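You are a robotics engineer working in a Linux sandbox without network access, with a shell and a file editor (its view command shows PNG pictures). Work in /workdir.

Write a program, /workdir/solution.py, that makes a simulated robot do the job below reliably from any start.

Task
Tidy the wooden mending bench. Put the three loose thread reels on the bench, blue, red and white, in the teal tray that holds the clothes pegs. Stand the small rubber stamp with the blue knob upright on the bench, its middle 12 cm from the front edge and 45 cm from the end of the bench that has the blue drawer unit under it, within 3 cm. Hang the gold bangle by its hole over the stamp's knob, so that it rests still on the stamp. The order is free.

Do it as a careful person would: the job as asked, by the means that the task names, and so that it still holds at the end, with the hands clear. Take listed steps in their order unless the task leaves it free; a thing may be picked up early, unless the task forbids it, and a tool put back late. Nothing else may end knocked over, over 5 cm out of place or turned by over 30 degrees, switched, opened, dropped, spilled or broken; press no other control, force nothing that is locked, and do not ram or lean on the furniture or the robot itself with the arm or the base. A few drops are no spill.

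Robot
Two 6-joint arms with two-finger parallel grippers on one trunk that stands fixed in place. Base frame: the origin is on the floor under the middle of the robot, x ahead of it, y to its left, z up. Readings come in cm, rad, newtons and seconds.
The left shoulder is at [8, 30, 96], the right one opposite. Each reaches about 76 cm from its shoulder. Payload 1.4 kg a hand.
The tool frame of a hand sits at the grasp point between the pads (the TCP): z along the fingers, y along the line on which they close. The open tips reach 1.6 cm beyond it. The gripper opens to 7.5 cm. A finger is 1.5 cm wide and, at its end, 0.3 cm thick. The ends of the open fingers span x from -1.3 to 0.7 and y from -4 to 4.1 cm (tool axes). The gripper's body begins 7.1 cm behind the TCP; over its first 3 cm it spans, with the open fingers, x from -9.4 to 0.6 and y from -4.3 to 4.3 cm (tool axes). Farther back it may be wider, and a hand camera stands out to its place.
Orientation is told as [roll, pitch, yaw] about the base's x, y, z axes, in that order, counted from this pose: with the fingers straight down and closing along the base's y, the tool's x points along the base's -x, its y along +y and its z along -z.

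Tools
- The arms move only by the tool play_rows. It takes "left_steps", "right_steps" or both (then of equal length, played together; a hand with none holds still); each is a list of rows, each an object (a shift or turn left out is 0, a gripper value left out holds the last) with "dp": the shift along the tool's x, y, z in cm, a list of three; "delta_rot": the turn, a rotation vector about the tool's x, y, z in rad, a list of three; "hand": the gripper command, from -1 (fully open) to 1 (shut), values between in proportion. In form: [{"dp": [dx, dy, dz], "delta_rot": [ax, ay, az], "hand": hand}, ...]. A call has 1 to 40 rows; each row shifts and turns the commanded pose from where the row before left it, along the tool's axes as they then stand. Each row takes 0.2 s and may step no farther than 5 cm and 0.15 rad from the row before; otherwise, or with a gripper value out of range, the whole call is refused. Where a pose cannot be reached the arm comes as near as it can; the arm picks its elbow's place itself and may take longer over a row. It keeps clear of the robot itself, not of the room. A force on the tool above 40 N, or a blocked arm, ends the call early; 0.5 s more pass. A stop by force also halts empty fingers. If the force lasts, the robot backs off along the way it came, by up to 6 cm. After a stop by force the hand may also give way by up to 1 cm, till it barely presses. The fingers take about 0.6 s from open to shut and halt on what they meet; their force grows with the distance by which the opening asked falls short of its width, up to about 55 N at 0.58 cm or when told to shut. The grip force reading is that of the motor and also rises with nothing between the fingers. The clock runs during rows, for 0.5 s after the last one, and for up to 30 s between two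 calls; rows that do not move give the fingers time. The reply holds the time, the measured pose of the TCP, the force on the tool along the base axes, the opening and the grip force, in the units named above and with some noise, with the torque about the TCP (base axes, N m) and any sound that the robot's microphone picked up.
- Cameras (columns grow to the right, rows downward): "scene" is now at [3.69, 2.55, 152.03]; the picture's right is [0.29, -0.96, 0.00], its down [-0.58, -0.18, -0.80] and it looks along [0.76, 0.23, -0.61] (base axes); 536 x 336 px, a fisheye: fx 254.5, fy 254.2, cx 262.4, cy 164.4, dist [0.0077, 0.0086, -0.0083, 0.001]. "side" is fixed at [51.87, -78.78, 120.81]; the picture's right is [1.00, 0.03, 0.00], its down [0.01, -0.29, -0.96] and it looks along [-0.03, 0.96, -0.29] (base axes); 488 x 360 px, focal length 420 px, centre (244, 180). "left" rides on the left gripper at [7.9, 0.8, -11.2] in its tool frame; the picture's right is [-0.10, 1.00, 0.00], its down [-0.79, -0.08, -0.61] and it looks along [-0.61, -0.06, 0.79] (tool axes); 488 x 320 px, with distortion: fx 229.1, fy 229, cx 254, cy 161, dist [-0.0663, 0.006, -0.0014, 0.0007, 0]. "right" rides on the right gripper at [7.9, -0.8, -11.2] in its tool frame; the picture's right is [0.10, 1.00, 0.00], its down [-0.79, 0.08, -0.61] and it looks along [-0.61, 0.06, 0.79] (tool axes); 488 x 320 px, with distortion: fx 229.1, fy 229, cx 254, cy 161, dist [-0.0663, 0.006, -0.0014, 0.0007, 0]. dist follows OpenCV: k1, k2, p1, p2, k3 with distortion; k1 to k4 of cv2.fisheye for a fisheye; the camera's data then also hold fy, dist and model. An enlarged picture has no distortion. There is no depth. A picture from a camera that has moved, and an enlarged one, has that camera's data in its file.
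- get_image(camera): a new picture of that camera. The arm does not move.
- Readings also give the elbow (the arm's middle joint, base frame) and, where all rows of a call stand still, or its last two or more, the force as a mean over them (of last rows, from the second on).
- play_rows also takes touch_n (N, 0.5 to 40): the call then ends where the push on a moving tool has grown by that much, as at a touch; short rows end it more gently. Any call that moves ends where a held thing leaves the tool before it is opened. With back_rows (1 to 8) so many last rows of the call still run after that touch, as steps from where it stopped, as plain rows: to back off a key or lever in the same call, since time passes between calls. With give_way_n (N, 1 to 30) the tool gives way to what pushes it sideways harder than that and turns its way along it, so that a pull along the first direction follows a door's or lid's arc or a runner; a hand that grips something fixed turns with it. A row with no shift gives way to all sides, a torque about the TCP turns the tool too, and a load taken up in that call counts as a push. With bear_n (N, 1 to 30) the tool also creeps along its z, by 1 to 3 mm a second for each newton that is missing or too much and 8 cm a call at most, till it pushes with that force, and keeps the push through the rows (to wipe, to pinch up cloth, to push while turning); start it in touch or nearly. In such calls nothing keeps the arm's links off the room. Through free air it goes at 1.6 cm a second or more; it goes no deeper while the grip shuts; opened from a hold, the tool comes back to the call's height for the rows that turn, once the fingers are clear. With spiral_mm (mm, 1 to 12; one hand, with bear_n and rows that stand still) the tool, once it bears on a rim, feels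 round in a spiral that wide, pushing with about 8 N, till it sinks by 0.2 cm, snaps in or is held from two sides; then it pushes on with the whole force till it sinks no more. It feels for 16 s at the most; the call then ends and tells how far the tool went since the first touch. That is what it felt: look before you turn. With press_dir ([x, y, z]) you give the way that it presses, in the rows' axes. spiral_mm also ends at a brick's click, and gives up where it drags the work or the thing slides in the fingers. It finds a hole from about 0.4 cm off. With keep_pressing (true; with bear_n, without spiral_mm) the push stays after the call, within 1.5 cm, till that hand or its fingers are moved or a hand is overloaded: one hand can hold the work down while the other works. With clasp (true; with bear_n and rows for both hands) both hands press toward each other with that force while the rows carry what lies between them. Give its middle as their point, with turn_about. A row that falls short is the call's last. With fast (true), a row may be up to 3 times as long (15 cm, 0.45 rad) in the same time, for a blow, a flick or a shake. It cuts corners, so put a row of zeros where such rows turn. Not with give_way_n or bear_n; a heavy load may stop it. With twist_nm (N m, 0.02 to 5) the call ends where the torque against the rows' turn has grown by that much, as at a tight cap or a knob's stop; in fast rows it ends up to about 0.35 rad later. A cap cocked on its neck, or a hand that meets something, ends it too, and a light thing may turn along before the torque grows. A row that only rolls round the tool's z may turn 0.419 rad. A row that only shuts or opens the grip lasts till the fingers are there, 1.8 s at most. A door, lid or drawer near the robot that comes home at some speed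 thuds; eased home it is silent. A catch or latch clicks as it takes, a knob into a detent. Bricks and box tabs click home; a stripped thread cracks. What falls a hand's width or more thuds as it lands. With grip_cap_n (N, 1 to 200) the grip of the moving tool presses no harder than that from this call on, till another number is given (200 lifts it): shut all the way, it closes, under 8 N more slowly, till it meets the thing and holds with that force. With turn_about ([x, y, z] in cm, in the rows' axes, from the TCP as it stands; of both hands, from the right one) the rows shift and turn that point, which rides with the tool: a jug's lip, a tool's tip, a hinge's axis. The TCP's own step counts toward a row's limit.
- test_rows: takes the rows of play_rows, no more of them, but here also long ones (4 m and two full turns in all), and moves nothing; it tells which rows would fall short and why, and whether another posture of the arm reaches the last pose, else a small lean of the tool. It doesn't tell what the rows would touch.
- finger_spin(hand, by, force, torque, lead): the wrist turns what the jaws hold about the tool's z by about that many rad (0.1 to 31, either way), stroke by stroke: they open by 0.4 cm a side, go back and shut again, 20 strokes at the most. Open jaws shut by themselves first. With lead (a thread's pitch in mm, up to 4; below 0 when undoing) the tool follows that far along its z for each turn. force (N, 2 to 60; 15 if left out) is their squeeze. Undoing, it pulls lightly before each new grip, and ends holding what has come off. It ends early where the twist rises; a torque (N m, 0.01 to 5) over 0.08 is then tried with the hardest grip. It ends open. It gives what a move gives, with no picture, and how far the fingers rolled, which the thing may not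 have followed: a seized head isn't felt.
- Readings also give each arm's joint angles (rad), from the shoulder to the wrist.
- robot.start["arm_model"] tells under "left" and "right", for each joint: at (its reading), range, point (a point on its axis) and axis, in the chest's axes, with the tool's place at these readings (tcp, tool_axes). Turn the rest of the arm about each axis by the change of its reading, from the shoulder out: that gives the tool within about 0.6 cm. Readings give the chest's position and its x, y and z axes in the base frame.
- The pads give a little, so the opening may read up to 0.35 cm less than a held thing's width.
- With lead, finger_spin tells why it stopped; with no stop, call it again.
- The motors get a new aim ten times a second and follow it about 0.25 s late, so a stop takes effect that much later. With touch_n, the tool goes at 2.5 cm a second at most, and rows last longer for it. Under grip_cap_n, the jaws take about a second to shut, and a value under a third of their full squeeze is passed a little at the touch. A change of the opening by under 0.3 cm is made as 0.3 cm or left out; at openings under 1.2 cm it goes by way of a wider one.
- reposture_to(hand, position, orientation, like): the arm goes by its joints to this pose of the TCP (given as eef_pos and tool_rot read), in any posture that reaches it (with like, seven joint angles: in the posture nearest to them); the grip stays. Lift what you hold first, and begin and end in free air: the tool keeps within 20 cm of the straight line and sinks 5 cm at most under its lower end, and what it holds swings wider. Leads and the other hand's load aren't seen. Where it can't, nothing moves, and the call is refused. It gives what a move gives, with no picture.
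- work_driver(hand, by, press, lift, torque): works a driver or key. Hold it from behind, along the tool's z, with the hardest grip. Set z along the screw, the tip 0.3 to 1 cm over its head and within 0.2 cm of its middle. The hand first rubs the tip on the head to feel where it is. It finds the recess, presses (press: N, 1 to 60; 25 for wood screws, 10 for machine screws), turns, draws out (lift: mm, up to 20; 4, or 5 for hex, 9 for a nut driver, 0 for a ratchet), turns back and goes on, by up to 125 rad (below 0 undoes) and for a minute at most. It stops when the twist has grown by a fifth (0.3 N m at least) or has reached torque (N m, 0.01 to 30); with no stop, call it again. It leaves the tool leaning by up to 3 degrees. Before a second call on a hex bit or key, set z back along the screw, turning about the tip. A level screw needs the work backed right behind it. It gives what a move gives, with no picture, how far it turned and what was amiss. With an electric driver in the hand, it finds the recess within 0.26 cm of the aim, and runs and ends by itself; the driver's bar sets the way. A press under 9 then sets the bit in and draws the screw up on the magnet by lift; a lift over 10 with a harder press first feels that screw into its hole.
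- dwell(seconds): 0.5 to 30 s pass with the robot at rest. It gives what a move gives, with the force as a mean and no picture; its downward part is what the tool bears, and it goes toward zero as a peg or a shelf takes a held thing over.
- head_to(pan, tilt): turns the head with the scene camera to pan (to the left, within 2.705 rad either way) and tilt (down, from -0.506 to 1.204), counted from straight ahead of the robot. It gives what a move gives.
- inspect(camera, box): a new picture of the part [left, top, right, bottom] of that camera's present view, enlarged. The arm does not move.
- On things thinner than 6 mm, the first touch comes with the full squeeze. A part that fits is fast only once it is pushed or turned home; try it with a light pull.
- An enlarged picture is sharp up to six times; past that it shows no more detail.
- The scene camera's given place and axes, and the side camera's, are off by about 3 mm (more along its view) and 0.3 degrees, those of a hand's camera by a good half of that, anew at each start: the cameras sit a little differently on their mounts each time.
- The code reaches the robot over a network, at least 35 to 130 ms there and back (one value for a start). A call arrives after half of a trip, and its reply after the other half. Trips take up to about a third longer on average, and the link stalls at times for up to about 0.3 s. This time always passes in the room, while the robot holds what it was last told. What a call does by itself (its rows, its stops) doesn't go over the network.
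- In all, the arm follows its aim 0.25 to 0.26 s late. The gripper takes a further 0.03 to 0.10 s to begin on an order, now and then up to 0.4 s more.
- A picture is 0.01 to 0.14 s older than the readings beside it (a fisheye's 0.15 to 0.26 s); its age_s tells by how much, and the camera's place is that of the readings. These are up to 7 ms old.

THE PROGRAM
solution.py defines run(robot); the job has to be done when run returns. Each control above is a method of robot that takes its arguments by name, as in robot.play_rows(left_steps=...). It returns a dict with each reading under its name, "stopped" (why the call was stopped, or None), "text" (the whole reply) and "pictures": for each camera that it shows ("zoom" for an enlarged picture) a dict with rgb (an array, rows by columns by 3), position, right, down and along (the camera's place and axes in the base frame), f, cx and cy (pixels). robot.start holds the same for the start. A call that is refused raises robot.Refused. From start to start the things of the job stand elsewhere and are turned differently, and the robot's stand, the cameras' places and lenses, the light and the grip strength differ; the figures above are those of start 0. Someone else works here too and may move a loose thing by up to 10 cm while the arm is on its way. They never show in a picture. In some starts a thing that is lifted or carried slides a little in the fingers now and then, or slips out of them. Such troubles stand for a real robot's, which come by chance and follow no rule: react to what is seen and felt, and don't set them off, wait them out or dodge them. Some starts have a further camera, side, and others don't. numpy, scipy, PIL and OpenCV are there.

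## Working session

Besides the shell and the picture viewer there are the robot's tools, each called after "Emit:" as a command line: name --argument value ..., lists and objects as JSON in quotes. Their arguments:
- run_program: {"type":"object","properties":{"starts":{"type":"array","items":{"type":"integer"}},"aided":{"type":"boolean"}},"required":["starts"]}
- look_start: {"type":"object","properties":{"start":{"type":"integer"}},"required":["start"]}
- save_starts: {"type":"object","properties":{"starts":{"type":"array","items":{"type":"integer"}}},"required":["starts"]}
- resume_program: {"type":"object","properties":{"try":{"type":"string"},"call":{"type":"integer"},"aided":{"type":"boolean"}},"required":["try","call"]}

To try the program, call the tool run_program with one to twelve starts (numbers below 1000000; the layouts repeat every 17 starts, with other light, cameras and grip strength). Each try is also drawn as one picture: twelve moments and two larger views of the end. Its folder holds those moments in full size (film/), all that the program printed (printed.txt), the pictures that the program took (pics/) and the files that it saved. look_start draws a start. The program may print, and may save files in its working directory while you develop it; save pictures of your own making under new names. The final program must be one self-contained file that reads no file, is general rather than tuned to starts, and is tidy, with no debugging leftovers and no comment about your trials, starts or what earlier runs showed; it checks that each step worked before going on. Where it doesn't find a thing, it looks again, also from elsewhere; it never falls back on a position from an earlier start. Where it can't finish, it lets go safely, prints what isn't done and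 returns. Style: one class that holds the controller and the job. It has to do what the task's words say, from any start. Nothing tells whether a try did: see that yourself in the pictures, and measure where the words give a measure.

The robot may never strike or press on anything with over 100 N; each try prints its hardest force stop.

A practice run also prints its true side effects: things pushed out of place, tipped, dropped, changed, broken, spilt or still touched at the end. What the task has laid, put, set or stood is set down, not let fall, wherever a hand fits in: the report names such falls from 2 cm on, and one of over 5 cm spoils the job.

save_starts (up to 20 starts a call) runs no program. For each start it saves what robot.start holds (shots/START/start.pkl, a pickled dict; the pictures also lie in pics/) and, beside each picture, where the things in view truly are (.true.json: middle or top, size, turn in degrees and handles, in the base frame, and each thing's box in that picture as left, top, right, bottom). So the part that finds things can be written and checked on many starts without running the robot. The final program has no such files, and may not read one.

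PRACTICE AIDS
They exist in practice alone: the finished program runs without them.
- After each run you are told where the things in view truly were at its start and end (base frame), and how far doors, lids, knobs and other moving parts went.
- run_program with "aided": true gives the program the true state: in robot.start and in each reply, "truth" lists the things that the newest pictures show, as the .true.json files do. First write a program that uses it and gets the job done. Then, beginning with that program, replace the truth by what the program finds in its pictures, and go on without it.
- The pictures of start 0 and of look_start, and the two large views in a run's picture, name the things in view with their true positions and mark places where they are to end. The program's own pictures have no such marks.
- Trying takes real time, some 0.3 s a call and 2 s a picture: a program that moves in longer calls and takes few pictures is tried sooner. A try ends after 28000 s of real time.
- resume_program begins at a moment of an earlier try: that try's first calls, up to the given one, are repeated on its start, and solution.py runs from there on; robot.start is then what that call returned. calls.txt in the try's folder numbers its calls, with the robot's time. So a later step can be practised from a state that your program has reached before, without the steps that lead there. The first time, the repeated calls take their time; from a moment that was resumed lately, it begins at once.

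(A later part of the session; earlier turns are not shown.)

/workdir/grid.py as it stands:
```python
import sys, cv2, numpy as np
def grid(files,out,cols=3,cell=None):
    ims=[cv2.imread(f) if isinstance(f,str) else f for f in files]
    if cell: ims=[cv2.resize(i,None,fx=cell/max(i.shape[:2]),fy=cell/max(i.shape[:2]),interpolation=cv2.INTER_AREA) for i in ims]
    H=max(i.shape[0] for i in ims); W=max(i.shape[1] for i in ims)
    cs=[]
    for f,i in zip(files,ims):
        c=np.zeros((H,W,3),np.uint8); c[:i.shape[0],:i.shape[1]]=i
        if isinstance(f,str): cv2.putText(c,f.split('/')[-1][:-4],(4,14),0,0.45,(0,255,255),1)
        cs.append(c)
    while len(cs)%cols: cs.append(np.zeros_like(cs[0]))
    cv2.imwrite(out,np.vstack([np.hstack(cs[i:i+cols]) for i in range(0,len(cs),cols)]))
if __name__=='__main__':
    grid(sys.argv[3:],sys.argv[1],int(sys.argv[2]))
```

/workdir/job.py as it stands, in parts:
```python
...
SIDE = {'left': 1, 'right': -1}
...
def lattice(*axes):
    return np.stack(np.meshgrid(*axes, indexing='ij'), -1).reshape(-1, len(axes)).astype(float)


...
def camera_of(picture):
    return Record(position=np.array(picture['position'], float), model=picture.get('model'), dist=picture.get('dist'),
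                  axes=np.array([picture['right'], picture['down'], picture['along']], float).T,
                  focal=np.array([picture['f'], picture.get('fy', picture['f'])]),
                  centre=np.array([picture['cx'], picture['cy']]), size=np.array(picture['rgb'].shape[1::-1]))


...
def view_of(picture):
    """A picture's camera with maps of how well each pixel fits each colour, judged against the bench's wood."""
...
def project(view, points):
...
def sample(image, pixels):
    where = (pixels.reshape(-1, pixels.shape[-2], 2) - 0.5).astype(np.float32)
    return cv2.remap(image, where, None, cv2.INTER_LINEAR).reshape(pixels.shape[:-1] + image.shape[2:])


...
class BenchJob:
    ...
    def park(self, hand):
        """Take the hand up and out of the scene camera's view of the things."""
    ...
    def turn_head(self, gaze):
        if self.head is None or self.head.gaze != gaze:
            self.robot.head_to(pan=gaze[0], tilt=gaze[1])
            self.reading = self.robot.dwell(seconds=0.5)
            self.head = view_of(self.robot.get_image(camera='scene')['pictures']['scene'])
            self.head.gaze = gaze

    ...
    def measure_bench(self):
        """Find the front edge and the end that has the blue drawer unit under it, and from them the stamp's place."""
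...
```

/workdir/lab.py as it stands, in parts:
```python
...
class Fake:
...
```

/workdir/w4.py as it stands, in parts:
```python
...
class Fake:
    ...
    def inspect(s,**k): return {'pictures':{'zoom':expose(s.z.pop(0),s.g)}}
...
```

Emit:
run_program --starts '[48,41,25,12,18,46]' --aided true

```text
start 48: the program ran to its end; ended at 101 s after 74 calls; force stops 0; side effects: none; picture: runs/019_start48/film.png
truly, at the start (base frame, cm): thread reel middle [52.1, -2.2, 88.0], turned 152.0 degrees; teal peg tray top [50.0, -22.0, 86.4], turned -90.0 degrees; thread reel middle [44.3, 3.2, 88.0], turned -112.0 degrees; thread reel middle [60.8, -4.6, 88.0], turned 15.0 degrees; self-inking stamp middle [58.6, 6.4, 89.8], turned 76.0 degrees; mending bench top [58.0, -28.0, 86.0], turned -180.0 degrees; bangle middle [63.2, 17.7, 86.5], turned 30.0 degrees; denim pocket middle [51.7, 31.7, 86.1], its own corners [[59.1, 39.0, 86.1], [45.4, 39.4, 86.1], [44.6, 24.7, 86.1], [58.4, 24.3, 86.1]], 100% lying open; peg jaw middle [46.1, -26.8, 86.9], turned to -0.0 degrees (shut 0.0, open 20.0); clothes peg middle [47.1, -26.5, 86.9], turned -90.0 degrees; peg jaw middle [49.6, -26.8, 86.9], turned to -0.0 degrees (shut 0.0, open 20.0); peg jaw middle [46.1, -17.8, 86.9], turned to -0.0 degrees (shut 0.0, open 20.0); clothes peg middle [50.6, -26.5, 86.9], turned -90.0 degrees; clothes peg middle [47.1, -17.5, 86.9], turned -90.0 degrees; peg tray middle [50.0, -22.0, 88.0], turned -90.0 degrees; peg jaw middle [49.6, -17.8, 86.9], turned to -0.0 degrees (shut 0.0, open 20.0)
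truly, at the end (base frame, cm): thread reel middle [52.1, -2.2, 88.0], turned 152.0 degrees; teal peg tray top [50.0, -22.0, 86.4], turned -90.0 degrees; thread reel middle [44.3, 3.2, 88.0], turned -112.0 degrees; thread reel middle [60.8, -4.6, 88.0], turned 15.0 degrees; self-inking stamp middle [50.2, 5.0, 89.8], turned 59.0 degrees; mending bench top [58.0, -28.0, 86.0], turned -180.0 degrees; bangle middle [50.3, 4.8, 88.9], turned 0.0 degrees; soap end middle [49.0, -44.0, 86.5], turned -90.0 degrees; soap end middle [49.0, -38.0, 86.5], turned -150.0 degrees; peg jaw middle [46.1, -26.8, 86.9], turned to -0.0 degrees (shut 0.0, open 20.0); clothes peg middle [47.1, -26.5, 86.9], turned -90.0 degrees; denim pocket middle [51.7, 31.7, 86.1], its own corners [[59.1, 39.0, 86.1], [45.4, 39.4, 86.1], [44.6, 24.7, 86.1], [58.4, 24.3, 86.1]], 100% lying open; soap end middle [55.0, -44.0, 86.5], turned -120.0 degrees; peg jaw middle [49.6, -26.8, 86.9], turned to -0.0 degrees (shut 0.0, open 20.0); soap end middle [55.0, -38.0, 86.5], turned -180.0 degrees; clothes peg middle [50.6, -26.5, 86.9], turned -90.0 degrees
truly, parts that move: peg jaw turns from 0 (shut) to 20 (open) degrees: -0 at the start, -0 to -0 on the way, -0 at the end; peg jaw turns from 0 (shut) to 20 (open) degrees: -0 at the start, -0 to -0 on the way, -0 at the end; peg jaw turns from 0 (shut) to 20 (open) degrees: -0 at the start, -0 to -0 on the way, -0 at the end; peg jaw turns from 0 (shut) to 20 (open) degrees: -0 at the start, -0 to -0 on the way, -0 at the end; peg jaw turns from 0 (shut) to 20 (open) degrees: -0 at the start, -0 to -0 on the way, -0 at the end; peg jaw turns from 0 (shut) to 20 (open) degrees: -0 at the start, -0 to -0 on the way, -0 at the end; sewing machine crank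 turns from 0 (shut) to 360 (open) degrees: -0 at the start, -0 to -0 on the way, -0 at the end; presser foot slides from 0 (shut) to 27 (open) mm: 0 at the start, 0 to 0 on the way, 0 at the end
Not done: the blue reel is not in the tray.
Not done: the red reel is not in the tray.
Not done: the white reel is not in the tray.
The stamp is standing in its place.
The bangle is resting on the stamp.

start 41: the program ran to its end; ended at 535 s after 446 calls; force stops 0; side effects: none; picture: runs/019_start41/film.png
truly, at the start (base frame, cm): thread reel middle [40.8, -6.4, 88.0], turned 148.0 degrees; teal peg tray top [50.0, -22.0, 86.4], turned -90.0 degrees; thread reel middle [52.8, 3.9, 88.0], turned -169.0 degrees; thread reel middle [53.1, -3.9, 88.0], turned 169.0 degrees; self-inking stamp middle [60.0, -4.0, 89.8], turned -4.0 degrees; mending bench top [58.0, -28.0, 86.0], turned -180.0 degrees; bangle middle [44.2, 15.3, 86.5], turned -121.0 degrees; denim pocket middle [51.7, 31.7, 86.1], its own corners [[59.1, 39.0, 86.1], [45.4, 39.4, 86.1], [44.6, 24.7, 86.1], [58.4, 24.3, 86.1]], 100% lying open; peg jaw middle [46.1, -26.8, 86.9], turned to -0.0 degrees (shut 0.0, open 20.0); clothes peg middle [47.1, -26.5, 86.9], turned -90.0 degrees; peg jaw middle [49.6, -26.8, 86.9], turned to -0.0 degrees (shut 0.0, open 20.0); peg jaw middle [46.1, -17.8, 86.9], turned to -0.0 degrees (shut 0.0, open 20.0); soap end middle [49.0, -38.0, 86.5], turned -150.0 degrees; clothes peg middle [50.6, -26.5, 86.9], turned -90.0 degrees; clothes peg middle [47.1, -17.5, 86.9], turned -90.0 degrees; peg tray middle [50.0, -22.0, 88.0], turned -90.0 degrees
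truly, at the end (base frame, cm): thread reel middle [40.8, -6.4, 88.0], turned 148.0 degrees; teal peg tray top [50.0, -22.0, 86.4], turned -90.0 degrees; thread reel middle [53.9, 4.8, 88.0], turned -166.0 degrees; thread reel middle [53.1, -3.9, 88.0], turned 169.0 degrees; self-inking stamp middle [50.0, 4.7, 89.8], turned 63.0 degrees; mending bench top [58.0, -28.0, 86.0], turned -180.0 degrees; bangle middle [43.1, 13.9, 86.5], turned 144.0 degrees; soap end middle [49.0, -44.0, 86.5], turned -90.0 degrees; soap end middle [49.0, -38.0, 86.5], turned -150.0 degrees; peg jaw middle [46.1, -26.8, 86.9], turned to -0.0 degrees (shut 0.0, open 20.0); clothes peg middle [47.1, -26.5, 86.9], turned -90.0 degrees; denim pocket middle [51.7, 31.7, 86.1], its own corners [[59.1, 39.0, 86.1], [45.4, 39.4, 86.1], [44.6, 24.7, 86.1], [58.4, 24.3, 86.1]], 100% lying open; peg jaw middle [49.6, -26.8, 86.9], turned to -0.0 degrees (shut 0.0, open 20.0); soap end middle [55.0, -44.0, 86.5], turned -120.0 degrees; clothes peg middle [50.6, -26.5, 86.9], turned -90.0 degrees; soap end middle [55.0, -38.0, 86.5], turned -180.0 degrees
truly, parts that move: peg jaw turns from 0 (shut) to 20 (open) degrees: -0 at the start, -0 to -0 on the way, -0 at the end; peg jaw turns from 0 (shut) to 20 (open) degrees: -0 at the start, -0 to -0 on the way, -0 at the end; peg jaw turns from 0 (shut) to 20 (open) degrees: -0 at the start, -0 to -0 on the way, -0 at the end; peg jaw turns from 0 (shut) to 20 (open) degrees: -0 at the start, -0 to -0 on the way, -0 at the end; peg jaw turns from 0 (shut) to 20 (open) degrees: -0 at the start, -0 to -0 on the way, -0 at the end; peg jaw turns from 0 (shut) to 20 (open) degrees: -0 at the start, -0 to -0 on the way, -0 at the end; presser foot slides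 from 0 (shut) to 27 (open) mm: 0 at the start, 0 to 0 on the way, 0 at the end; top mending drawers mending drawer slides from 0 (shut) to 315 (open) mm: 0 at the start, 0 to 0 on the way, 0 at the end
Setback: the stamp does not get down.
Not done: the blue reel is not in the tray.
Not done: the red reel is not in the tray.
Not done: the white reel is not in the tray.
The stamp is standing in its place.
Not done: the bangle is not resting on the stamp.

start 25: the program ran to its end; ended at 93 s after 74 calls; force stops 0; side effects: none; picture: runs/019_start25/film.png
truly, at the start (base frame, cm): thread reel middle [42.5, -8.3, 88.0], turned 103.0 degrees; teal peg tray top [45.0, -22.0, 86.4], turned -90.0 degrees; thread reel middle [36.5, -6.2, 88.0], turned -43.0 degrees; thread reel middle [56.4, -4.2, 88.0], turned -46.0 degrees; self-inking stamp middle [56.9, 4.6, 89.8], turned -168.0 degrees; mending bench top [53.0, -28.0, 86.0], turned -180.0 degrees; bangle middle [43.2, 18.0, 86.5], turned 90.0 degrees; denim pocket middle [46.7, 31.7, 86.1], its own corners [[54.1, 39.0, 86.1], [40.4, 39.4, 86.1], [39.6, 24.7, 86.1], [53.4, 24.3, 86.1]], 100% lying open; peg jaw middle [41.1, -26.8, 86.9], turned to -0.0 degrees (shut 0.0, open 20.0); clothes peg middle [42.1, -26.5, 86.9], turned -90.0 degrees; peg jaw middle [44.6, -26.8, 86.9], turned to -0.0 degrees (shut 0.0, open 20.0); clothes peg middle [45.6, -26.5, 86.9], turned -90.0 degrees; soap end middle [44.0, -38.0, 86.5], turned -150.0 degrees; peg jaw middle [41.1, -17.8, 86.9], turned to -0.0 degrees (shut 0.0, open 20.0); peg tray middle [45.0, -22.0, 88.0], turned -90.0 degrees; clothes peg middle [42.1, -17.5, 86.9], turned -90.0 degrees
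truly, at the end (base frame, cm): thread reel middle [42.5, -8.3, 88.0], turned 103.0 degrees; teal peg tray top [45.0, -22.0, 86.4], turned -90.0 degrees; thread reel middle [36.5, -6.2, 88.0], turned -43.0 degrees; thread reel middle [56.4, -4.2, 88.0], turned -46.0 degrees; self-inking stamp middle [45.1, 4.8, 89.8], turned -174.0 degrees; mending bench top [53.0, -28.0, 86.0], turned -180.0 degrees; bangle middle [45.1, 4.7, 88.9], turned 64.0 degrees; soap end middle [44.0, -44.0, 86.5], turned -90.0 degrees; soap end middle [44.0, -38.0, 86.5], turned -150.0 degrees; denim pocket middle [46.7, 31.7, 86.1], its own corners [[54.1, 39.0, 86.1], [40.4, 39.4, 86.1], [39.6, 24.7, 86.1], [53.4, 24.3, 86.1]], 100% lying open; peg jaw middle [41.1, -26.8, 86.9], turned to -0.0 degrees (shut 0.0, open 20.0); clothes peg middle [42.1, -26.5, 86.9], turned -90.0 degrees; soap end middle [50.0, -44.0, 86.5], turned -120.0 degrees; soap end middle [50.0, -38.0, 86.5], turned -180.0 degrees; peg jaw middle [44.6, -26.8, 86.9], turned to -0.0 degrees (shut 0.0, open 20.0); clothes peg middle [45.6, -26.5, 86.9], turned -90.0 degrees
truly, parts that move: peg jaw turns from 0 (shut) to 20 (open) degrees: -0 at the start, -0 to -0 on the way, -0 at the end; peg jaw turns from 0 (shut) to 20 (open) degrees: -0 at the start, -0 to -0 on the way, -0 at the end; peg jaw turns from 0 (shut) to 20 (open) degrees: -0 at the start, -0 to -0 on the way, -0 at the end; peg jaw turns from 0 (shut) to 20 (open) degrees: -0 at the start, -0 to -0 on the way, -0 at the end; peg jaw turns from 0 (shut) to 20 (open) degrees: -0 at the start, -0 to -0 on the way, -0 at the end; sewing machine crank turns from 0 (shut) to 360 (open) degrees: -0 at the start, -0 to -0 on the way, -0 at the end; peg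 jaw turns from 0 (shut) to 20 (open) degrees: -0 at the start, -0 to -0 on the way, -0 at the end; peg jaw turns from 0 (shut) to 20 (open) degrees: -0 at the start, -0 to -0 on the way, -0 at the end
Not done: the blue reel is not in the tray.
Not done: the red reel is not in the tray.
Not done: the white reel is not in the tray.
The stamp is standing in its place.
The bangle is resting on the stamp.

start 12: the program ran to its end; ended at 338 s after 212 calls; force stops 0; side effects: none; picture: runs/019_start12/film.png
truly, at the start (base frame, cm): thread reel middle [46.1, 0.0, 88.0], turned 160.0 degrees; teal peg tray top [50.0, -27.0, 86.4], turned -90.0 degrees; thread reel middle [45.9, 9.0, 88.0], turned -93.0 degrees; thread reel middle [47.6, -7.7, 88.0], turned -122.0 degrees; self-inking stamp middle [58.8, -0.8, 89.8], turned 175.0 degrees; mending bench top [58.0, -33.0, 86.0], turned -180.0 degrees; bangle middle [60.6, 11.4, 86.5], turned -14.0 degrees; denim pocket middle [51.7, 26.7, 86.1], its own corners [[59.1, 34.0, 86.1], [45.4, 34.4, 86.1], [44.6, 19.7, 86.1], [58.4, 19.3, 86.1]], 100% lying open; peg jaw middle [46.1, -31.8, 86.9], turned to -0.0 degrees (shut 0.0, open 20.0); clothes peg middle [47.1, -31.5, 86.9], turned -90.0 degrees; clothes peg middle [47.1, -22.5, 86.9], turned -90.0 degrees; peg jaw middle [49.6, -31.8, 86.9], turned to -0.0 degrees (shut 0.0, open 20.0); peg tray middle [50.0, -27.0, 88.0], turned -90.0 degrees; clothes peg middle [50.6, -31.5, 86.9], turned -90.0 degrees; peg jaw middle [49.6, -22.8, 86.9], turned to -0.0 degrees (shut 0.0, open 20.0); clothes peg middle [50.6, -22.5, 86.9], turned -90.0 degrees
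truly, at the end (base frame, cm): thread reel middle [46.1, 0.0, 88.0], turned 160.0 degrees; teal peg tray top [50.0, -27.0, 86.4], turned -90.0 degrees; thread reel middle [45.9, 9.0, 88.0], turned -93.0 degrees; thread reel middle [47.6, -7.7, 88.0], turned -122.0 degrees; self-inking stamp middle [49.7, -0.4, 89.8], turned -124.0 degrees; mending bench top [58.0, -33.0, 86.0], turned -180.0 degrees; bangle middle [51.9, 11.6, 86.5], turned -107.0 degrees; soap end middle [49.0, -43.0, 86.5], turned -150.0 degrees; peg jaw middle [46.1, -31.8, 86.9], turned to -0.0 degrees (shut 0.0, open 20.0); soap end middle [49.0, -49.0, 86.5], turned -90.0 degrees; clothes peg middle [47.1, -31.5, 86.9], turned -90.0 degrees; peg jaw middle [49.6, -31.8, 86.9], turned to -0.0 degrees (shut 0.0, open 20.0); clothes peg middle [50.6, -31.5, 86.9], turned -90.0 degrees; soap end middle [55.0, -43.0, 86.5], turned -180.0 degrees; peg jaw middle [46.1, -22.8, 86.9], turned to -0.0 degrees (shut 0.0, open 20.0); peg tray middle [50.0, -27.0, 88.0], turned -90.0 degrees
truly, parts that move: peg jaw turns from 0 (shut) to 20 (open) degrees: -0 at the start, -0 to -0 on the way, -0 at the end; peg jaw turns from 0 (shut) to 20 (open) degrees: -0 at the start, -0 to -0 on the way, -0 at the end; peg jaw turns from 0 (shut) to 20 (open) degrees: -0 at the start, -0 to -0 on the way, -0 at the end; peg jaw turns from 0 (shut) to 20 (open) degrees: -0 at the start, -0 to -0 on the way, -0 at the end; peg jaw turns from 0 (shut) to 20 (open) degrees: -0 at the start, -0 to -0 on the way, -0 at the end; peg jaw turns from 0 (shut) to 20 (open) degrees: -0 at the start, -0 to -0 on the way, -0 at the end; sewing machine crank turns from 0 (shut) to 360 (open) degrees: -0 at the start, -0 to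 -0 on the way, -0 at the end; presser foot slides from 0 (shut) to 27 (open) mm: 0 at the start, 0 to 0 on the way, 0 at the end
Setback: no way to set the bangle down.
Setback: no way to set the bangle down.
Setback: no way to set the bangle down.
Setback: no way to set the bangle down.
Setback: no way to set the bangle down.
Setback: no way to set the bangle down.
Setback: no way to set the bangle down.
Setback: no way to set the bangle down.
Setback: no way to set the bangle down.
Setback: no way to set the bangle down.
Setback: no way to set the bangle down.
Setback: no way to set the bangle down.
Not done: the blue reel is not in the tray.
Not done: the red reel is not in the tray.
Not done: the white reel is not in the tray.
The stamp is standing in its place.
Not done: the bangle is not resting on the stamp.

start 18: the program ran to its end; ended at 98 s after 77 calls; force stops 0; side effects: none; picture: runs/019_start18/film.png
truly, at the start (base frame, cm): thread reel middle [39.6, -1.0, 88.0], turned -172.0 degrees; teal peg tray top [45.0, -27.0, 86.4], turned -90.0 degrees; thread reel middle [37.5, -13.4, 88.0], turned 126.0 degrees; thread reel middle [54.9, -15.6, 88.0], turned -178.0 degrees; self-inking stamp middle [56.4, 5.9, 89.8], turned -167.0 degrees; mending bench top [53.0, -33.0, 86.0], turned -180.0 degrees; bangle middle [46.7, 13.4, 86.5], turned 113.0 degrees; denim pocket middle [46.7, 26.7, 86.1], its own corners [[54.1, 34.0, 86.1], [40.4, 34.4, 86.1], [39.6, 19.7, 86.1], [53.4, 19.3, 86.1]], 100% lying open; peg jaw middle [41.1, -31.8, 86.9], turned to -0.0 degrees (shut 0.0, open 20.0); clothes peg middle [42.1, -31.5, 86.9], turned -90.0 degrees; peg jaw middle [41.1, -22.8, 86.9], turned to -0.0 degrees (shut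 0.0, open 20.0); clothes peg middle [42.1, -22.5, 86.9], turned -90.0 degrees; peg jaw middle [44.6, -31.8, 86.9], turned to -0.0 degrees (shut 0.0, open 20.0); peg tray middle [45.0, -27.0, 88.0], turned -90.0 degrees; clothes peg middle [45.6, -31.5, 86.9], turned -90.0 degrees; peg jaw middle [44.6, -22.8, 86.9], turned to -0.0 degrees (shut 0.0, open 20.0)
truly, at the end (base frame, cm): thread reel middle [39.6, -1.0, 88.0], turned -172.0 degrees; teal peg tray top [45.0, -27.0, 86.4], turned -90.0 degrees; thread reel middle [37.5, -13.4, 88.0], turned 126.0 degrees; thread reel middle [54.9, -15.6, 88.0], turned -178.0 degrees; self-inking stamp middle [45.6, -0.4, 89.8], turned -179.0 degrees; mending bench top [53.0, -33.0, 86.0], turned -180.0 degrees; bangle middle [45.7, -0.3, 88.9], turned 82.0 degrees; soap end middle [44.0, -43.0, 86.5], turned -150.0 degrees; soap end middle [44.0, -49.0, 86.5], turned -90.0 degrees; peg jaw middle [41.1, -31.8, 86.9], turned to -0.0 degrees (shut 0.0, open 20.0); clothes peg middle [42.1, -31.5, 86.9], turned -90.0 degrees; peg jaw middle [44.6, -31.8, 86.9], turned to -0.0 degrees (shut 0.0, open 20.0); clothes peg middle [45.6, -31.5, 86.9], turned -90.0 degrees; soap end middle [50.0, -43.0, 86.5], turned -180.0 degrees; soap end middle [50.0, -49.0, 86.5], turned -120.0 degrees; peg jaw middle [48.1, -31.8, 86.9], turned to -0.0 degrees (shut 0.0, open 20.0)
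truly, parts that move: peg jaw turns from 0 (shut) to 20 (open) degrees: -0 at the start, -0 to -0 on the way, -0 at the end; peg jaw turns from 0 (shut) to 20 (open) degrees: -0 at the start, -0 to -0 on the way, -0 at the end; peg jaw turns from 0 (shut) to 20 (open) degrees: -0 at the start, -0 to -0 on the way, -0 at the end; peg jaw turns from 0 (shut) to 20 (open) degrees: -0 at the start, -0 to -0 on the way, -0 at the end; peg jaw turns from 0 (shut) to 20 (open) degrees: -0 at the start, -0 to -0 on the way, -0 at the end; sewing machine crank turns from 0 (shut) to 360 (open) degrees: -0 at the start, -0 to -0 on the way, -0 at the end; peg jaw turns from 0 (shut) to 20 (open) degrees: -0 at the start, -0 to -0 on the way, -0 at the end; presser foot slides from 0 (shut) to 27 (open) mm: 0 at the start, 0 to 0 on the way, 0 at the end
Not done: the blue reel is not in the tray.
Not done: the red reel is not in the tray.
Not done: the white reel is not in the tray.
The stamp is standing in its place.
The bangle is resting on the stamp.

start 46: the program ran to its end; ended at 378 s after 245 calls; force stops 0; side effects: none; picture: runs/019_start46/film.png
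truly, at the start (base frame, cm): thread reel middle [46.1, 0.0, 88.0], turned 160.0 degrees; teal peg tray top [50.0, -27.0, 86.4], turned -90.0 degrees; thread reel middle [45.9, 9.0, 88.0], turned -93.0 degrees; thread reel middle [47.6, -7.7, 88.0], turned -122.0 degrees; self-inking stamp middle [58.8, -0.8, 89.8], turned 175.0 degrees; mending bench top [58.0, -33.0, 86.0], turned -180.0 degrees; bangle middle [60.6, 11.4, 86.5], turned -14.0 degrees; denim pocket middle [51.7, 26.7, 86.1], its own corners [[59.1, 34.0, 86.1], [45.4, 34.4, 86.1], [44.6, 19.7, 86.1], [58.4, 19.3, 86.1]], 100% lying open; peg jaw middle [46.1, -31.8, 86.9], turned to -0.0 degrees (shut 0.0, open 20.0); clothes peg middle [47.1, -31.5, 86.9], turned -90.0 degrees; clothes peg middle [47.1, -22.5, 86.9], turned -90.0 degrees; peg jaw middle [49.6, -31.8, 86.9], turned to -0.0 degrees (shut 0.0, open 20.0); peg tray middle [50.0, -27.0, 88.0], turned -90.0 degrees; clothes peg middle [50.6, -31.5, 86.9], turned -90.0 degrees; peg jaw middle [49.6, -22.8, 86.9], turned to -0.0 degrees (shut 0.0, open 20.0); clothes peg middle [50.6, -22.5, 86.9], turned -90.0 degrees
truly, at the end (base frame, cm): thread reel middle [46.1, 0.0, 88.0], turned 160.0 degrees; teal peg tray top [50.0, -27.0, 86.4], turned -90.0 degrees; thread reel middle [45.9, 9.0, 88.0], turned -93.0 degrees; thread reel middle [47.6, -7.7, 88.0], turned -122.0 degrees; self-inking stamp middle [49.8, 0.0, 89.8], turned -123.0 degrees; mending bench top [58.0, -33.0, 86.0], turned -180.0 degrees; bangle middle [54.5, 11.7, 86.5], turned 78.0 degrees; peg jaw middle [46.1, -31.8, 86.9], turned to -0.0 degrees (shut 0.0, open 20.0); soap end middle [49.0, -43.0, 86.5], turned -150.0 degrees; soap end middle [49.0,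 -49.0, 86.5], turned -90.0 degrees; clothes peg middle [47.1, -31.5, 86.9], turned -90.0 degrees; peg jaw middle [49.6, -31.8, 86.9], turned to -0.0 degrees (shut 0.0, open 20.0); clothes peg middle [50.6, -31.5, 86.9], turned -90.0 degrees; peg jaw middle [46.1, -22.8, 86.9], turned to -0.0 degrees (shut 0.0, open 20.0); peg tray middle [50.0, -27.0, 88.0], turned -90.0 degrees; soap end middle [55.0, -43.0, 86.5], turned -180.0 degrees
truly, parts that move: peg jaw turns from 0 (shut) to 20 (open) degrees: -0 at the start, -0 to -0 on the way, -0 at the end; peg jaw turns from 0 (shut) to 20 (open) degrees: -0 at the start, -0 to -0 on the way, -0 at the end; peg jaw turns from 0 (shut) to 20 (open) degrees: -0 at the start, -0 to -0 on the way, -0 at the end; peg jaw turns from 0 (shut) to 20 (open) degrees: -0 at the start, -0 to -0 on the way, -0 at the end; peg jaw turns from 0 (shut) to 20 (open) degrees: -0 at the start, -0 to -0 on the way, -0 at the end; peg jaw turns from 0 (shut) to 20 (open) degrees: -0 at the start, -0 to -0 on the way, -0 at the end; sewing machine crank turns from 0 (shut) to 360 (open) degrees: -0 at the start, -0 to -0 on the way, -0 at the end; presser foot slides from 0 (shut) to 27 (open) mm: 0 at the start, 0 to 0 on the way, 0 at the end
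Setback: the bangle is not where it was.
Not done: the blue reel is not in the tray.
Not done: the red reel is not in the tray.
Not done: the white reel is not in the tray.
The stamp is standing in its place.
Not done: the bangle is not resting on the stamp.
```

```bash
cd /workdir && for s in 48 25 18; do echo == $s; awk '/PLAN.*bangle/{f=1} f' runs/019_start$s/log.txt | grep -E "TRUE|range|load#|see#.*stamp" | cut -c1-150; done; grep -h "PLAN\|!!" runs/019_start12/log.txt | head -8 | cut -c1-170;  grep -h "PLAN\|!!" runs/019_start46/log.txt | head -8 | cut -c1-170
```

```text
== 48
   load#48 0.66 [ 0.73 -2.74  2.2 ] up [ 0. -0.  1.]
   load#52 0.65 0.66 [ 0.73 -2.79  2.14] up [ 0. -0.  1.]
   see#52 stamp 0.68  off [-0.3  -0.13 -0.04] error l [-0.34 -0.36 -0.04] [-1.39 -0.96  5.54]
   range#53 0.78 [ 0.75 -2.78  2.11] off [0.4  0.09 6.07] ray [-0.25 -0.88 -0.4 ]
   TRUE 0.78 believed [0.4  0.09 6.07] true [ 0.36 -0.01  5.8 ] err [-0.04 -0.1  -0.27]
   load#54 0.65 0.65 [ 0.77 -2.78  2.07] up [-0.   -0.01  1.  ]
   see#54 stamp 0.67  off [0. 0. 0.] error l [-0.36 -0.4  -0.04] [-1.63 -0.8   5.68]
   range#55 0.78 [ 0.78 -2.78  2.06] off [0.37 0.12 6.09] ray [-0.26 -0.87 -0.41]
   TRUE 0.78 believed [0.37 0.12 6.09] true [ 0.36 -0.01  5.8 ] err [-0.01 -0.13 -0.29]
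   load#58 0.59 0.59 [ 0.78 -2.8   2.06] up [0. 0. 1.]
   see#58 stamp 0.68  off [0.03 0.05 0.17] error l [-0.32 -0.43  0.11] [-2.38  0.71  5.52]
   range#59 0.59 [ 0.74 -2.82  2.13] off [-0.15 -0.04  0.36] ray [-0.27 -0.87 -0.41]
   TRUE 0.59 believed [-0.15 -0.04  0.36] true [-0.22 -0.02  0.3 ] err [-0.07  0.02 -0.06]
   load#63 0.49 0.49 [ 0.74 -2.78  2.18] up [-0.01  0.01  1.  ]
   see#63 stamp 0.64  off [ 0.23 -0.18 -0.05] error l [-0.09 -0.36 -0.07] [-1.68  0.06  5.38]
   range#64 0.46 [ 0.57 -2.86  2.5 ] off [-0.08 -0.24 -0.92] ray [-0.26 -0.88 -0.4 ]
   TRUE 0.46 believed [-0.08 -0.24 -0.92] true [-0.12 -0.19 -0.8 ] err [-0.04  0.05  0.12]
== 25
   load#49 0.57 [ 0.63 -2.5   2.17] up [ 0. -0.  1.]
   load#53 0.52 0.54 [ 0.66 -2.62  2.1 ] up [ 0. -0.  1.]
   see#53 stamp 0.70  off [-0.03 -0.88 -0.33] error l [ 0.84  0.87 -0.24] [-0.58  4.15 -1.88]
   range#54 0.72 [ 0.43 -2.72  2.52] off [0.28 0.51 6.05] ray [ 0.3  -0.82 -0.5 ]
   TRUE 0.72 believed [0.28 0.51 6.05] true [0.17 0.48 5.8 ] err [-0.11 -0.03 -0.25]
   load#56 0.56 0.53 [ 0.49 -2.78  2.66] up [ 0.   -0.01  1.  ]
   see#56 stamp 0.70  off [-0.02 -0.01  0.07] error l [ 0.88  0.93 -0.18] [-0.5   4.09 -1.95]
   range#57 0.70 [ 0.53 -2.76  2.58] off [-0.1   0.22  5.39] ray [ 0.26 -0.82 -0.5 ]
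   TRUE 0.70 believed [-0.1   0.22  5.39] true [-0.17  0.23  5.2 ] err [-0.07  0.01 -0.19]
   load#59 0.61 0.65 [ 0.53 -2.78  2.63] up [-0.    0.01  1.  ]
   see#59 stamp 0.59  off [-0.01  0.02 -0.  ] error l [ 0.87  0.94 -0.16] [-0.26  4.22 -2.22]
   range#60 0.63 [ 0.58 -2.75  2.54] off [-0.03 -0.05  1.06] ray [ 0.27 -0.83 -0.49]
   TRUE 0.63 believed [-0.03 -0.05  1.06] true [-0.01 -0.1   0.9 ] err [ 0.01 -0.05 -0.16]
   load#63 0.56 0.56 [ 0.5  -2.78  2.55] up [0. 0. 1.]
   see#63 stamp 0.57  off [ 0.11 -0.19 -0.09] error l [ 0.99  0.99 -0.35] [-0.19  4.77 -2.47]
   range#64 0.39 [ 0.5  -2.78  2.55] off [-0.01  0.13 -0.74] ray [ 0.26 -0.83 -0.5 ]
   TRUE 0.39 believed [-0.01  0.13 -0.74] true [-0.01 -0.1  -0.9 ] err [-0.   -0.23 -0.16]
== 18
   load#46 0.62 [ 0.58 -2.58  2.2 ] up [-0.  0.  1.]
   load#50 0.50 0.54 [ 0.6  -2.71  2.12] up [ 0.01 -0.01  1.  ]
   see#50 stamp 0.66  off [ 0.21 -0.44 -0.19] error l [ 0.66 -0.16 -0.38] [ 0.42  1.63 -1.1 ]
   range#51 0.70 [ 0.37 -2.82  2.54] off [0.01 0.31 5.59] ray [ 0.19 -0.85 -0.5 ]
   TRUE 0.70 believed [0.01 0.31 5.59] true [-0.04  0.41  5.4 ] err [-0.05  0.1  -0.19]
   load#52 0.53 0.54 [ 0.41 -2.82  2.68] up [ 0.02 -0.01  1.  ]
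   see#52 stamp 0.66  off [ 0. -0. -0.] error l [ 0.67 -0.11 -0.37] [ 0.72  1.62 -1.33]
   range#53 0.72 [ 0.42 -2.82  2.67] off [0.01 0.3  5.46] ray [ 0.19 -0.85 -0.5 ]
   TRUE 0.72 believed [0.01 0.3  5.46] true [-0.04  0.41  5.4 ] err [-0.05  0.11 -0.06]
   load#55 0.52 0.50 [ 0.45 -2.84  2.74] up [0. 0. 1.]
   see#55 stamp 0.63  off [0.02 0.1  0.09] error l [ 0.68 -0.14 -0.21] [ 1.32  2.02 -1.97]
   range#56 0.50 [ 0.51 -2.81  2.62] off [-0.11  0.15  0.54] ray [ 0.18 -0.85 -0.49]
   TRUE 0.50 believed [-0.11  0.15  0.54] true [-0.17  0.23  0.5 ] err [-0.05  0.08 -0.04]
   load#60 0.47 0.50 [ 0.41 -2.88  2.38] up [0. 0. 1.]
   see#60 stamp 0.58  off [ 0.07  0.18 -0.02] error l [ 0.63 -0.3  -0.14] [ 1.85  1.98 -2.27]
   range#61 0.40 [ 0.46 -2.86  2.29] off [-0.23  0.03 -0.72] ray [ 0.18 -0.86 -0.48]
   TRUE 0.40 believed [-0.23  0.03 -0.72] true [-0.2   0.03 -0.9 ] err [ 0.03 -0.   -0.18]
   load#65 0.42 0.52 [ 0.47 -2.69  2.29] up [-0.01  0.    1.  ]
   see#65 stamp 0.58  off [-0.02  0.07  0.02] error l [ 0.6  -0.33 -0.06] [ 2.23  2.06 -2.6 ]
   range#66 0.39 [ 0.47 -2.69  2.29] off [ 0.19  0.06 -0.85] ray [ 0.19 -0.86 -0.48]
   TRUE 0.39 believed [ 0.19  0.06 -0.85] true [ 0.11  0.08 -0.9 ] err [-0.08  0.03 -0.05]
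PLAN#8 stamp [58.3  -0.86 89.8 ] ('right', 5.1, 'z', array([ 0.75, -0.07, -0.66]), array([58.14, -0.84, 91.71]))
PLAN#40 bangle [60.03 11.24 86.5 ] None
PLAN#40 bangle [60.03 11.24 86.5 ] ('left', 2.2, 'z', array([ 0.42, -0.37, -0.83]), array([60.28, 14.78, 87.77]))
PLAN#68 bangle [53.78  9.25 86.5 ] None
PLAN#68 bangle [53.78  9.25 86.5 ] ('left', 6.8, 'z', array([ 0.48, -0.42, -0.77]), array([54.14, 12.82, 87.73]))
  !!#83 drop_pose no way to set the bangle down
  !!#83 put no way to set the bangle down
  !!#83 drop_pose no way to set the bangle down
PLAN#8 stamp [58.41 -0.98 89.8 ] ('right', 5.4, 'z', array([ 0.75, -0.07, -0.66]), array([58.25, -0.96, 91.71]))
PLAN#36 bangle [60.17 11.2  86.5 ] None
PLAN#36 bangle [60.17 11.2  86.5 ] ('left', 2.2, 'z', array([ 0.42, -0.37, -0.83]), array([60.42, 14.74, 87.77]))
PLAN#63 bangle [55.77  7.3  86.5 ] None
PLAN#63 bangle [55.77  7.3  86.5 ] ('left', 4.9, 'z', array([ 0.28, -0.65, -0.71]), array([52.22,  8.08, 87.68]))
PLAN#93 bangle [54.7  -8.07 86.5 ] None
PLAN#93 bangle [54.7  -8.07 86.5 ] ('right', 6.3, 'z', array([ 0.27,  0.58, -0.77]), array([ 56.46, -11.2 ,  87.73]))
PLAN#122 bangle [53.17 11.1  86.5 ] None
```

```bash
cd /workdir && rm noreels.txt; cat runs/017_start37/calls.txt | tr '\n' ';' | cut -c1-900; echo; cat > d4.py <<'EOF'
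import pickle,sys,numpy as np,cv2
from grid import grid
st,c=pickle.load(open(sys.argv[1]+'/calls.pkl','rb'))
ims=[]
for n,(name,k,r) in enumerate(c,1):
    if name=='head_to': g=k
    if name in('get_image','inspect'):
        im=list(r['pictures'].values())[0]['rgb'][:,:,::-1].copy(); im=cv2.resize(im,(536,336)); cv2.putText(im,f'{n} {g} {k.get("box","")}',(4,16),0,.5,(0,0,255),2); ims.append(im)
print(len(ims)); ims=ims[-9:]
cv2.imwrite('v/a.png',np.vstack([np.hstack(ims[i:i+3]) for i in (0,3,6)]))
EOF
python3 d4.py runs/017_start37
```

```text
1 3.2 s play_rows;2 6.4 s play_rows;3 7.6 s head_to;4 8.7 s dwell;5 8.8 s get_image;6 10.1 s head_to;7 11.2 s dwell;8 11.3 s get_image;9 12.6 s head_to;10 13.7 s dwell;11 13.8 s get_image;12 15.2 s head_to;13 16.2 s dwell;14 16.3 s get_image;15 17.7 s head_to;16 18.8 s dwell;17 18.9 s get_image;18 19.0 s inspect;19 20.4 s head_to;20 21.5 s dwell;21 21.6 s get_image;22 21.7 s inspect;23 23.0 s head_to;24 24.2 s dwell;25 24.2 s get_image;26 24.4 s inspect;27 25.7 s head_to;28 26.8 s dwell;29 26.9 s get_image;30 27.0 s inspect;31 28.4 s head_to;32 29.5 s dwell;33 29.6 s get_image;34 29.7 s inspect;

14
```

View /workdir/v/a.png

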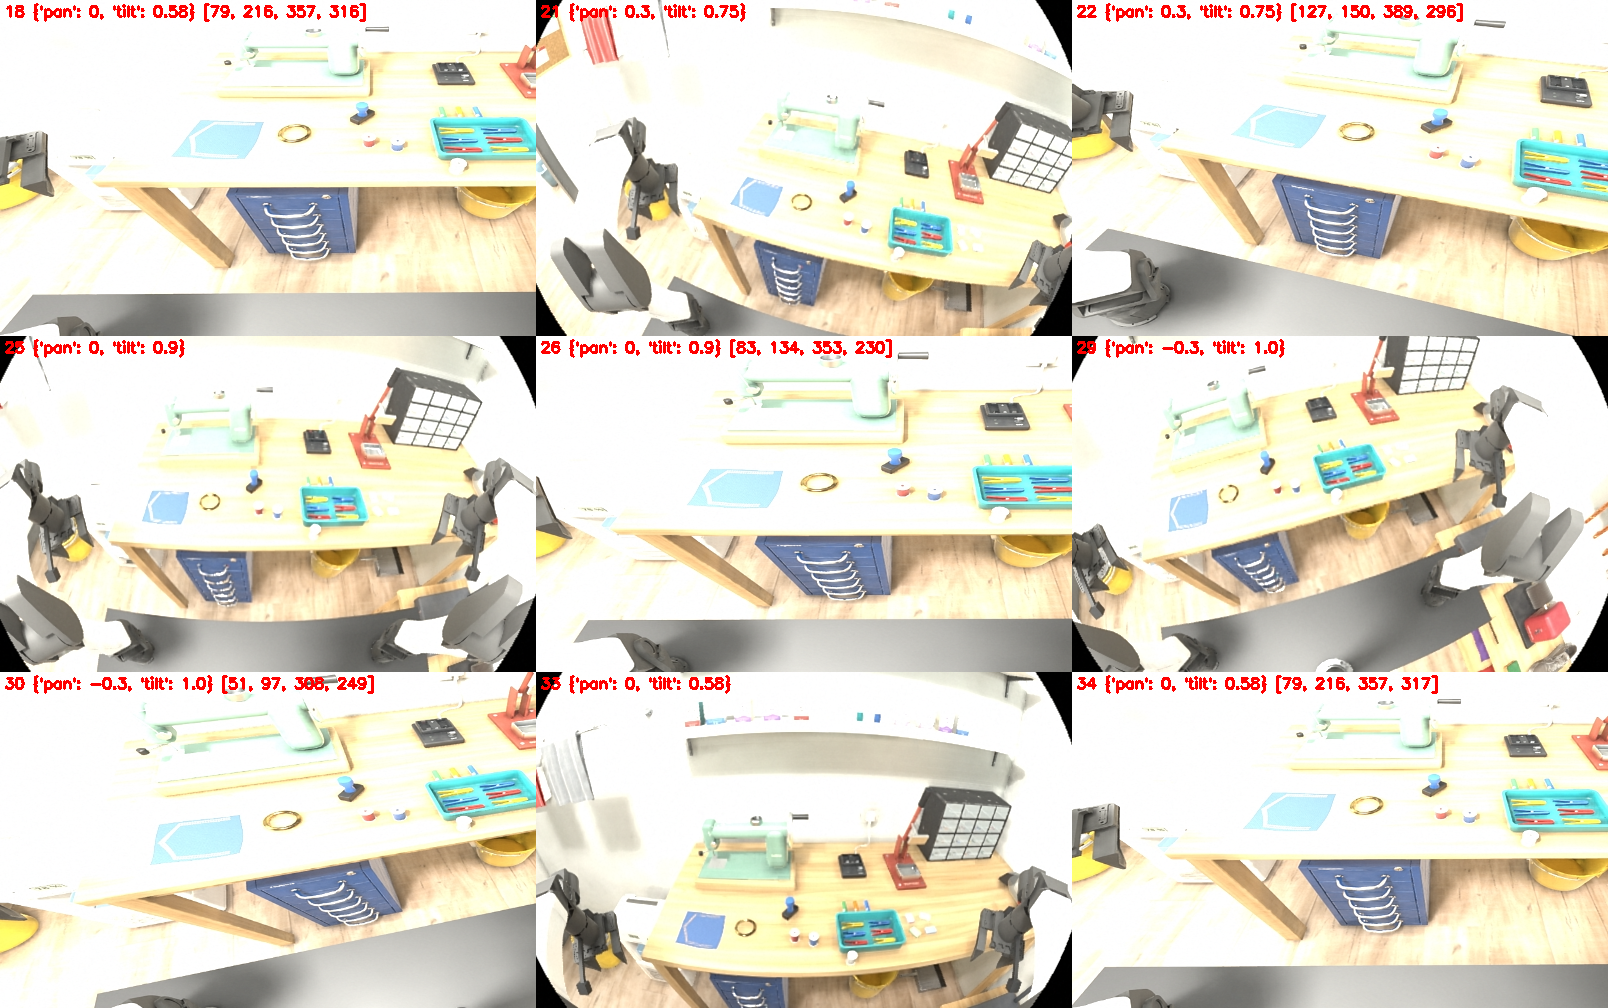

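```bash
cd /workdir && cat > solution.py <<'EOF'
import sys,pickle; sys.path.insert(0,'/workdir')
from job import *
def run(robot):
    J=BenchJob(robot)
    for h in SIDE: J.park(h)
    out=[]
    for gaze in ((0,.58),(0,.9)):
        J.turn_head(gaze); P=np.array([[x,y,86.] for x in (38,74) for y in (-43,41)]); u=project(J.head,P); lo,hi=u.min(0),u.max(0); w=hi[0]-lo[0]; h=w*336/536
        c=project(J.head,np.array([[52,10,86.]]))[0]
        for box in ([*lo,*hi],[lo[0],hi[1]-h,*hi],[lo[0]-30,max(hi[1]-h-38,0),hi[0]+30,hi[1]],[*(c-45),*(c+45)]):
            box=[int(np.clip(b,0,m)) for b,m in zip(box,(536,336,536,336))]; p=robot.inspect(camera='scene',box=box)['pictures']['zoom']; out.append((gaze,box,p))
            v=camera_of(p); q=sample(p['rgb'].astype(np.float32),project(v,lattice(np.arange(44,60),np.arange(0,20),[86])))
            print(gaze,box,np.median(q,0),p['rgb'].mean().round())
    pickle.dump(out,open('out.pkl','wb'))
EOF
```

```text
(no output)
```

Emit:
run_program --starts '[37]' --aided true

```text
start 37: the program ran to its end; ended at 12 s after 16 calls; force stops 0; side effects: none; picture: runs/020_start37/film.png
truly, at the start (base frame, cm): thread reel middle [40.8, -15.0, 88.0], turned -91.0 degrees; teal peg tray top [50.0, -22.0, 86.4], turned -90.0 degrees; thread reel middle [49.3, 1.0, 88.0], turned -61.0 degrees; thread reel middle [47.9, -4.6, 88.0], turned 177.0 degrees; self-inking stamp middle [59.6, 2.5, 89.8], turned 142.0 degrees; mending bench top [58.0, -28.0, 86.0], turned -180.0 degrees; bangle middle [53.3, 16.7, 86.5], turned -122.0 degrees; denim pocket middle [51.7, 31.7, 86.1], its own corners [[59.1, 39.0, 86.1], [45.4, 39.4, 86.1], [44.6, 24.7, 86.1], [58.4, 24.3, 86.1]], 100% lying open;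 peg jaw middle [46.1, -26.8, 86.9], turned to -0.0 degrees (shut 0.0, open 20.0); clothes peg middle [47.1, -26.5, 86.9], turned -90.0 degrees; peg jaw middle [49.6, -26.8, 86.9], turned to -0.0 degrees (shut 0.0, open 20.0); peg jaw middle [46.1, -17.8, 86.9], turned to -0.0 degrees (shut 0.0, open 20.0); soap end middle [49.0, -38.0, 86.5], turned -150.0 degrees; clothes peg middle [50.6, -26.5, 86.9], turned -90.0 degrees; clothes peg middle [47.1, -17.5, 86.9], turned -90.0 degrees; peg tray middle [50.0, -22.0, 88.0], turned -90.0 degrees
truly, at the end (base frame, cm): thread reel middle [40.8, -15.0, 88.0], turned -91.0 degrees; teal peg tray top [50.0, -22.0, 86.4], turned -90.0 degrees; thread reel middle [49.3, 1.0, 88.0], turned -61.0 degrees; thread reel middle [47.9, -4.6, 88.0], turned 177.0 degrees; self-inking stamp middle [59.6, 2.5, 89.8], turned 142.0 degrees; mending bench top [58.0, -28.0, 86.0], turned -180.0 degrees; bangle middle [53.3, 16.7, 86.5], turned -122.0 degrees; soap end middle [49.0, -44.0, 86.5], turned -90.0 degrees; soap end middle [49.0, -38.0, 86.5], turned -150.0 degrees; peg jaw middle [46.1, -26.8, 86.9], turned to -0.0 degrees (shut 0.0, open 20.0); clothes peg middle [47.1, -26.5, 86.9], turned -90.0 degrees; denim pocket middle [51.7, 31.7, 86.1], its own corners [[59.1, 39.0, 86.1], [45.4, 39.4, 86.1], [44.6, 24.7, 86.1], [58.4, 24.3, 86.1]], 100% lying open; peg jaw middle [49.6, -26.8, 86.9], turned to -0.0 degrees (shut 0.0, open 20.0); soap end middle [55.0, -44.0, 86.5], turned -120.0 degrees; clothes peg middle [50.6, -26.5, 86.9], turned -90.0 degrees; soap end middle [55.0, -38.0, 86.5], turned -180.0 degrees
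truly, parts that move: peg jaw turns from 0 (shut) to 20 (open) degrees: -0 at the start, -0 to -0 on the way, -0 at the end; peg jaw turns from 0 (shut) to 20 (open) degrees: -0 at the start, -0 to -0 on the way, -0 at the end; peg jaw turns from 0 (shut) to 20 (open) degrees: -0 at the start, -0 to -0 on the way, -0 at the end; peg jaw turns from 0 (shut) to 20 (open) degrees: -0 at the start, -0 to -0 on the way, -0 at the end; peg jaw turns from 0 (shut) to 20 (open) degrees: -0 at the start, -0 to -0 on the way, -0 at the end
(0, 0.58) [128, 208, 401, 286] [254.84326 254.75    248.78467] 224.0
(0, 0.58) [128, 114, 401, 286] [254.76758 254.64648 242.82812] 226.0
(0, 0.58) [98, 76, 431, 286] [254.81348 254.72266 235.70605] 229.0
(0, 0.58) [185, 213, 275, 303] [254.87305 254.83252 238.03125] 238.0
(0, 0.9) [131, 124, 398, 203] [254.94385 254.85156 236.49414] 216.0
(0, 0.9) [131, 35, 398, 203] [254.91113 254.771   236.3291 ] 226.0
(0, 0.9) [101, 0, 428, 203] [254.8623  254.65234 235.13232] 230.0
(0, 0.9) [185, 123, 275, 213] [254.82422 254.74805 237.71484] 241.0
```

```bash
cd /workdir && cat > d5.py <<'EOF'
from lab import *
G={}
for run in sorted(glob.glob('runs/01[1237]_start*')):
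    st,c=pickle.load(open(run+'/calls.pkl','rb')); r=Fake(st); J=BenchJob(r)
    gi=[i for i,x in enumerate(c) if x[0]=='get_image']
    res=[]
    for i in (gi if run.endswith('017_start37') else gi[:1]):
        J.head=view_of(c[i][2]['pictures']['scene']); J.scene_view=lambda p:J.head
        try: J.measure_bench(); res.append(J.goal[:2])
        except Setback as e: res.append(str(e))
    g=[l for l in open(run+'/log.txt') if l.startswith('goal')]
    z=np.array([float(x) for x in g[0].split('[')[1].split(']')[0].split()])[:2] if g else None
    t=z is not None and np.round(z/5)*5
    print(run[5:],'zoom',z-t if g else None,'head',[x-t if g and not isinstance(x,str) else x for x in res])
EOF
python3 d5.py
```

```text
011_start12 zoom [-0.48 -0.72] head [array([-0.37, -0.82])]
011_start13 zoom [-0.19 -1.1 ] head [array([-0.11, -1.08])]
011_start14 zoom [0.12 0.2 ] head [array([ 0.02, -0.  ])]
011_start15 zoom [-0.16 -0.42] head [array([-0.06, -0.62])]
011_start18 zoom [-0.05 -0.98] head [array([ 0.02, -1.06])]
011_start19 zoom [ 0.71 -0.3 ] head [array([ 0.79, -0.38])]
011_start20 zoom [-0.16 -0.42] head [array([-0.16, -0.62])]
011_start21 zoom [ 0.08 -0.9 ] head [array([ 0.23, -0.96])]
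012_start22 zoom [ 0.12 -0.2 ] head [array([ 0.12, -0.4 ])]
012_start23 zoom [-0.51 -1.  ] head [array([-0.43, -1.18])]
012_start24 zoom [-0.61 -0.7 ] head [array([-0.61, -0.8 ])]
012_start25 zoom [-0.13 -0.2 ] head [array([ 0.05, -0.38])]
012_start26 zoom [-0.54 -0.08] head [array([-0.43, -0.18])]
012_start27 zoom [ 0.08 -0.4 ] head [array([ 0.12, -0.46])]
012_start29 zoom [-0.48 -0.62] head [array([-0.51, -0.6 ])]
012_start30 zoom [-0.4 -0.1] head [array([-0.4, -0.2])]
012_start31 zoom [ 0.23 -1.2 ] head [array([ 0.2 , -1.38])]
012_start32 zoom [-0.19 -0.3 ] head [array([-0.22, -0.38])]
012_start34 zoom [-0.12 -0.88] head [array([-0.01, -0.98])]
012_start35 zoom [-0.34 -0.3 ] head [array([-0.37, -0.38])]
013_start36 zoom [-0.06 -1.08] head [array([ 0.02, -1.17])]
013_start37 zoom None head [array([49.21,  5.88])]
013_start38 zoom [ 0.57 -1.08] head [array([ 0.75, -1.26])]
013_start39 zoom [ 0.41 -0.28] head [array([ 0.51, -0.48])]
017_start36 zoom [-0.16 -0.78] head [array([ 0.02, -1.17])]
017_start37 zoom None head [array([49.21,  5.88]), 'an edge of the bench is not in sight', array([49.18,  4.68]), 'an edge of the bench is not in sight', array([49.18,  4.68]), 'an edge of the bench is not in sight', array([49.21,  5.38]), 'an edge of the bench is not in sight', array([49.18,  4.68])]
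017_start38 zoom [ 0.57 -1.08] head [array([ 0.75, -1.26])]
017_start39 zoom [ 0.41 -0.28] head [array([ 0.52, -0.48])]
017_start40 zoom [0.02 0.2 ] head [array([-0.12,  0.12])]
017_start41 zoom [0.58 0.38] head [array([0.58, 0.18])]
017_start42 zoom [ 0.6 -0.9] head [array([ 0.68, -0.88])]
017_start43 zoom [-0.09  0.7 ] head [array([0.02, 0.6 ])]
017_start44 zoom [ 0.39 -1.4 ] head [array([ 0.47, -1.48])]
017_start46 zoom [-0.37 -0.72] head [array([-0.4, -0.7])]
017_start47 zoom [ 0.05 -0.82] head [array([ 0.05, -1.02])]
017_start48 zoom [-0.08 -0.6 ] head [array([-0.01, -0.68])]
```

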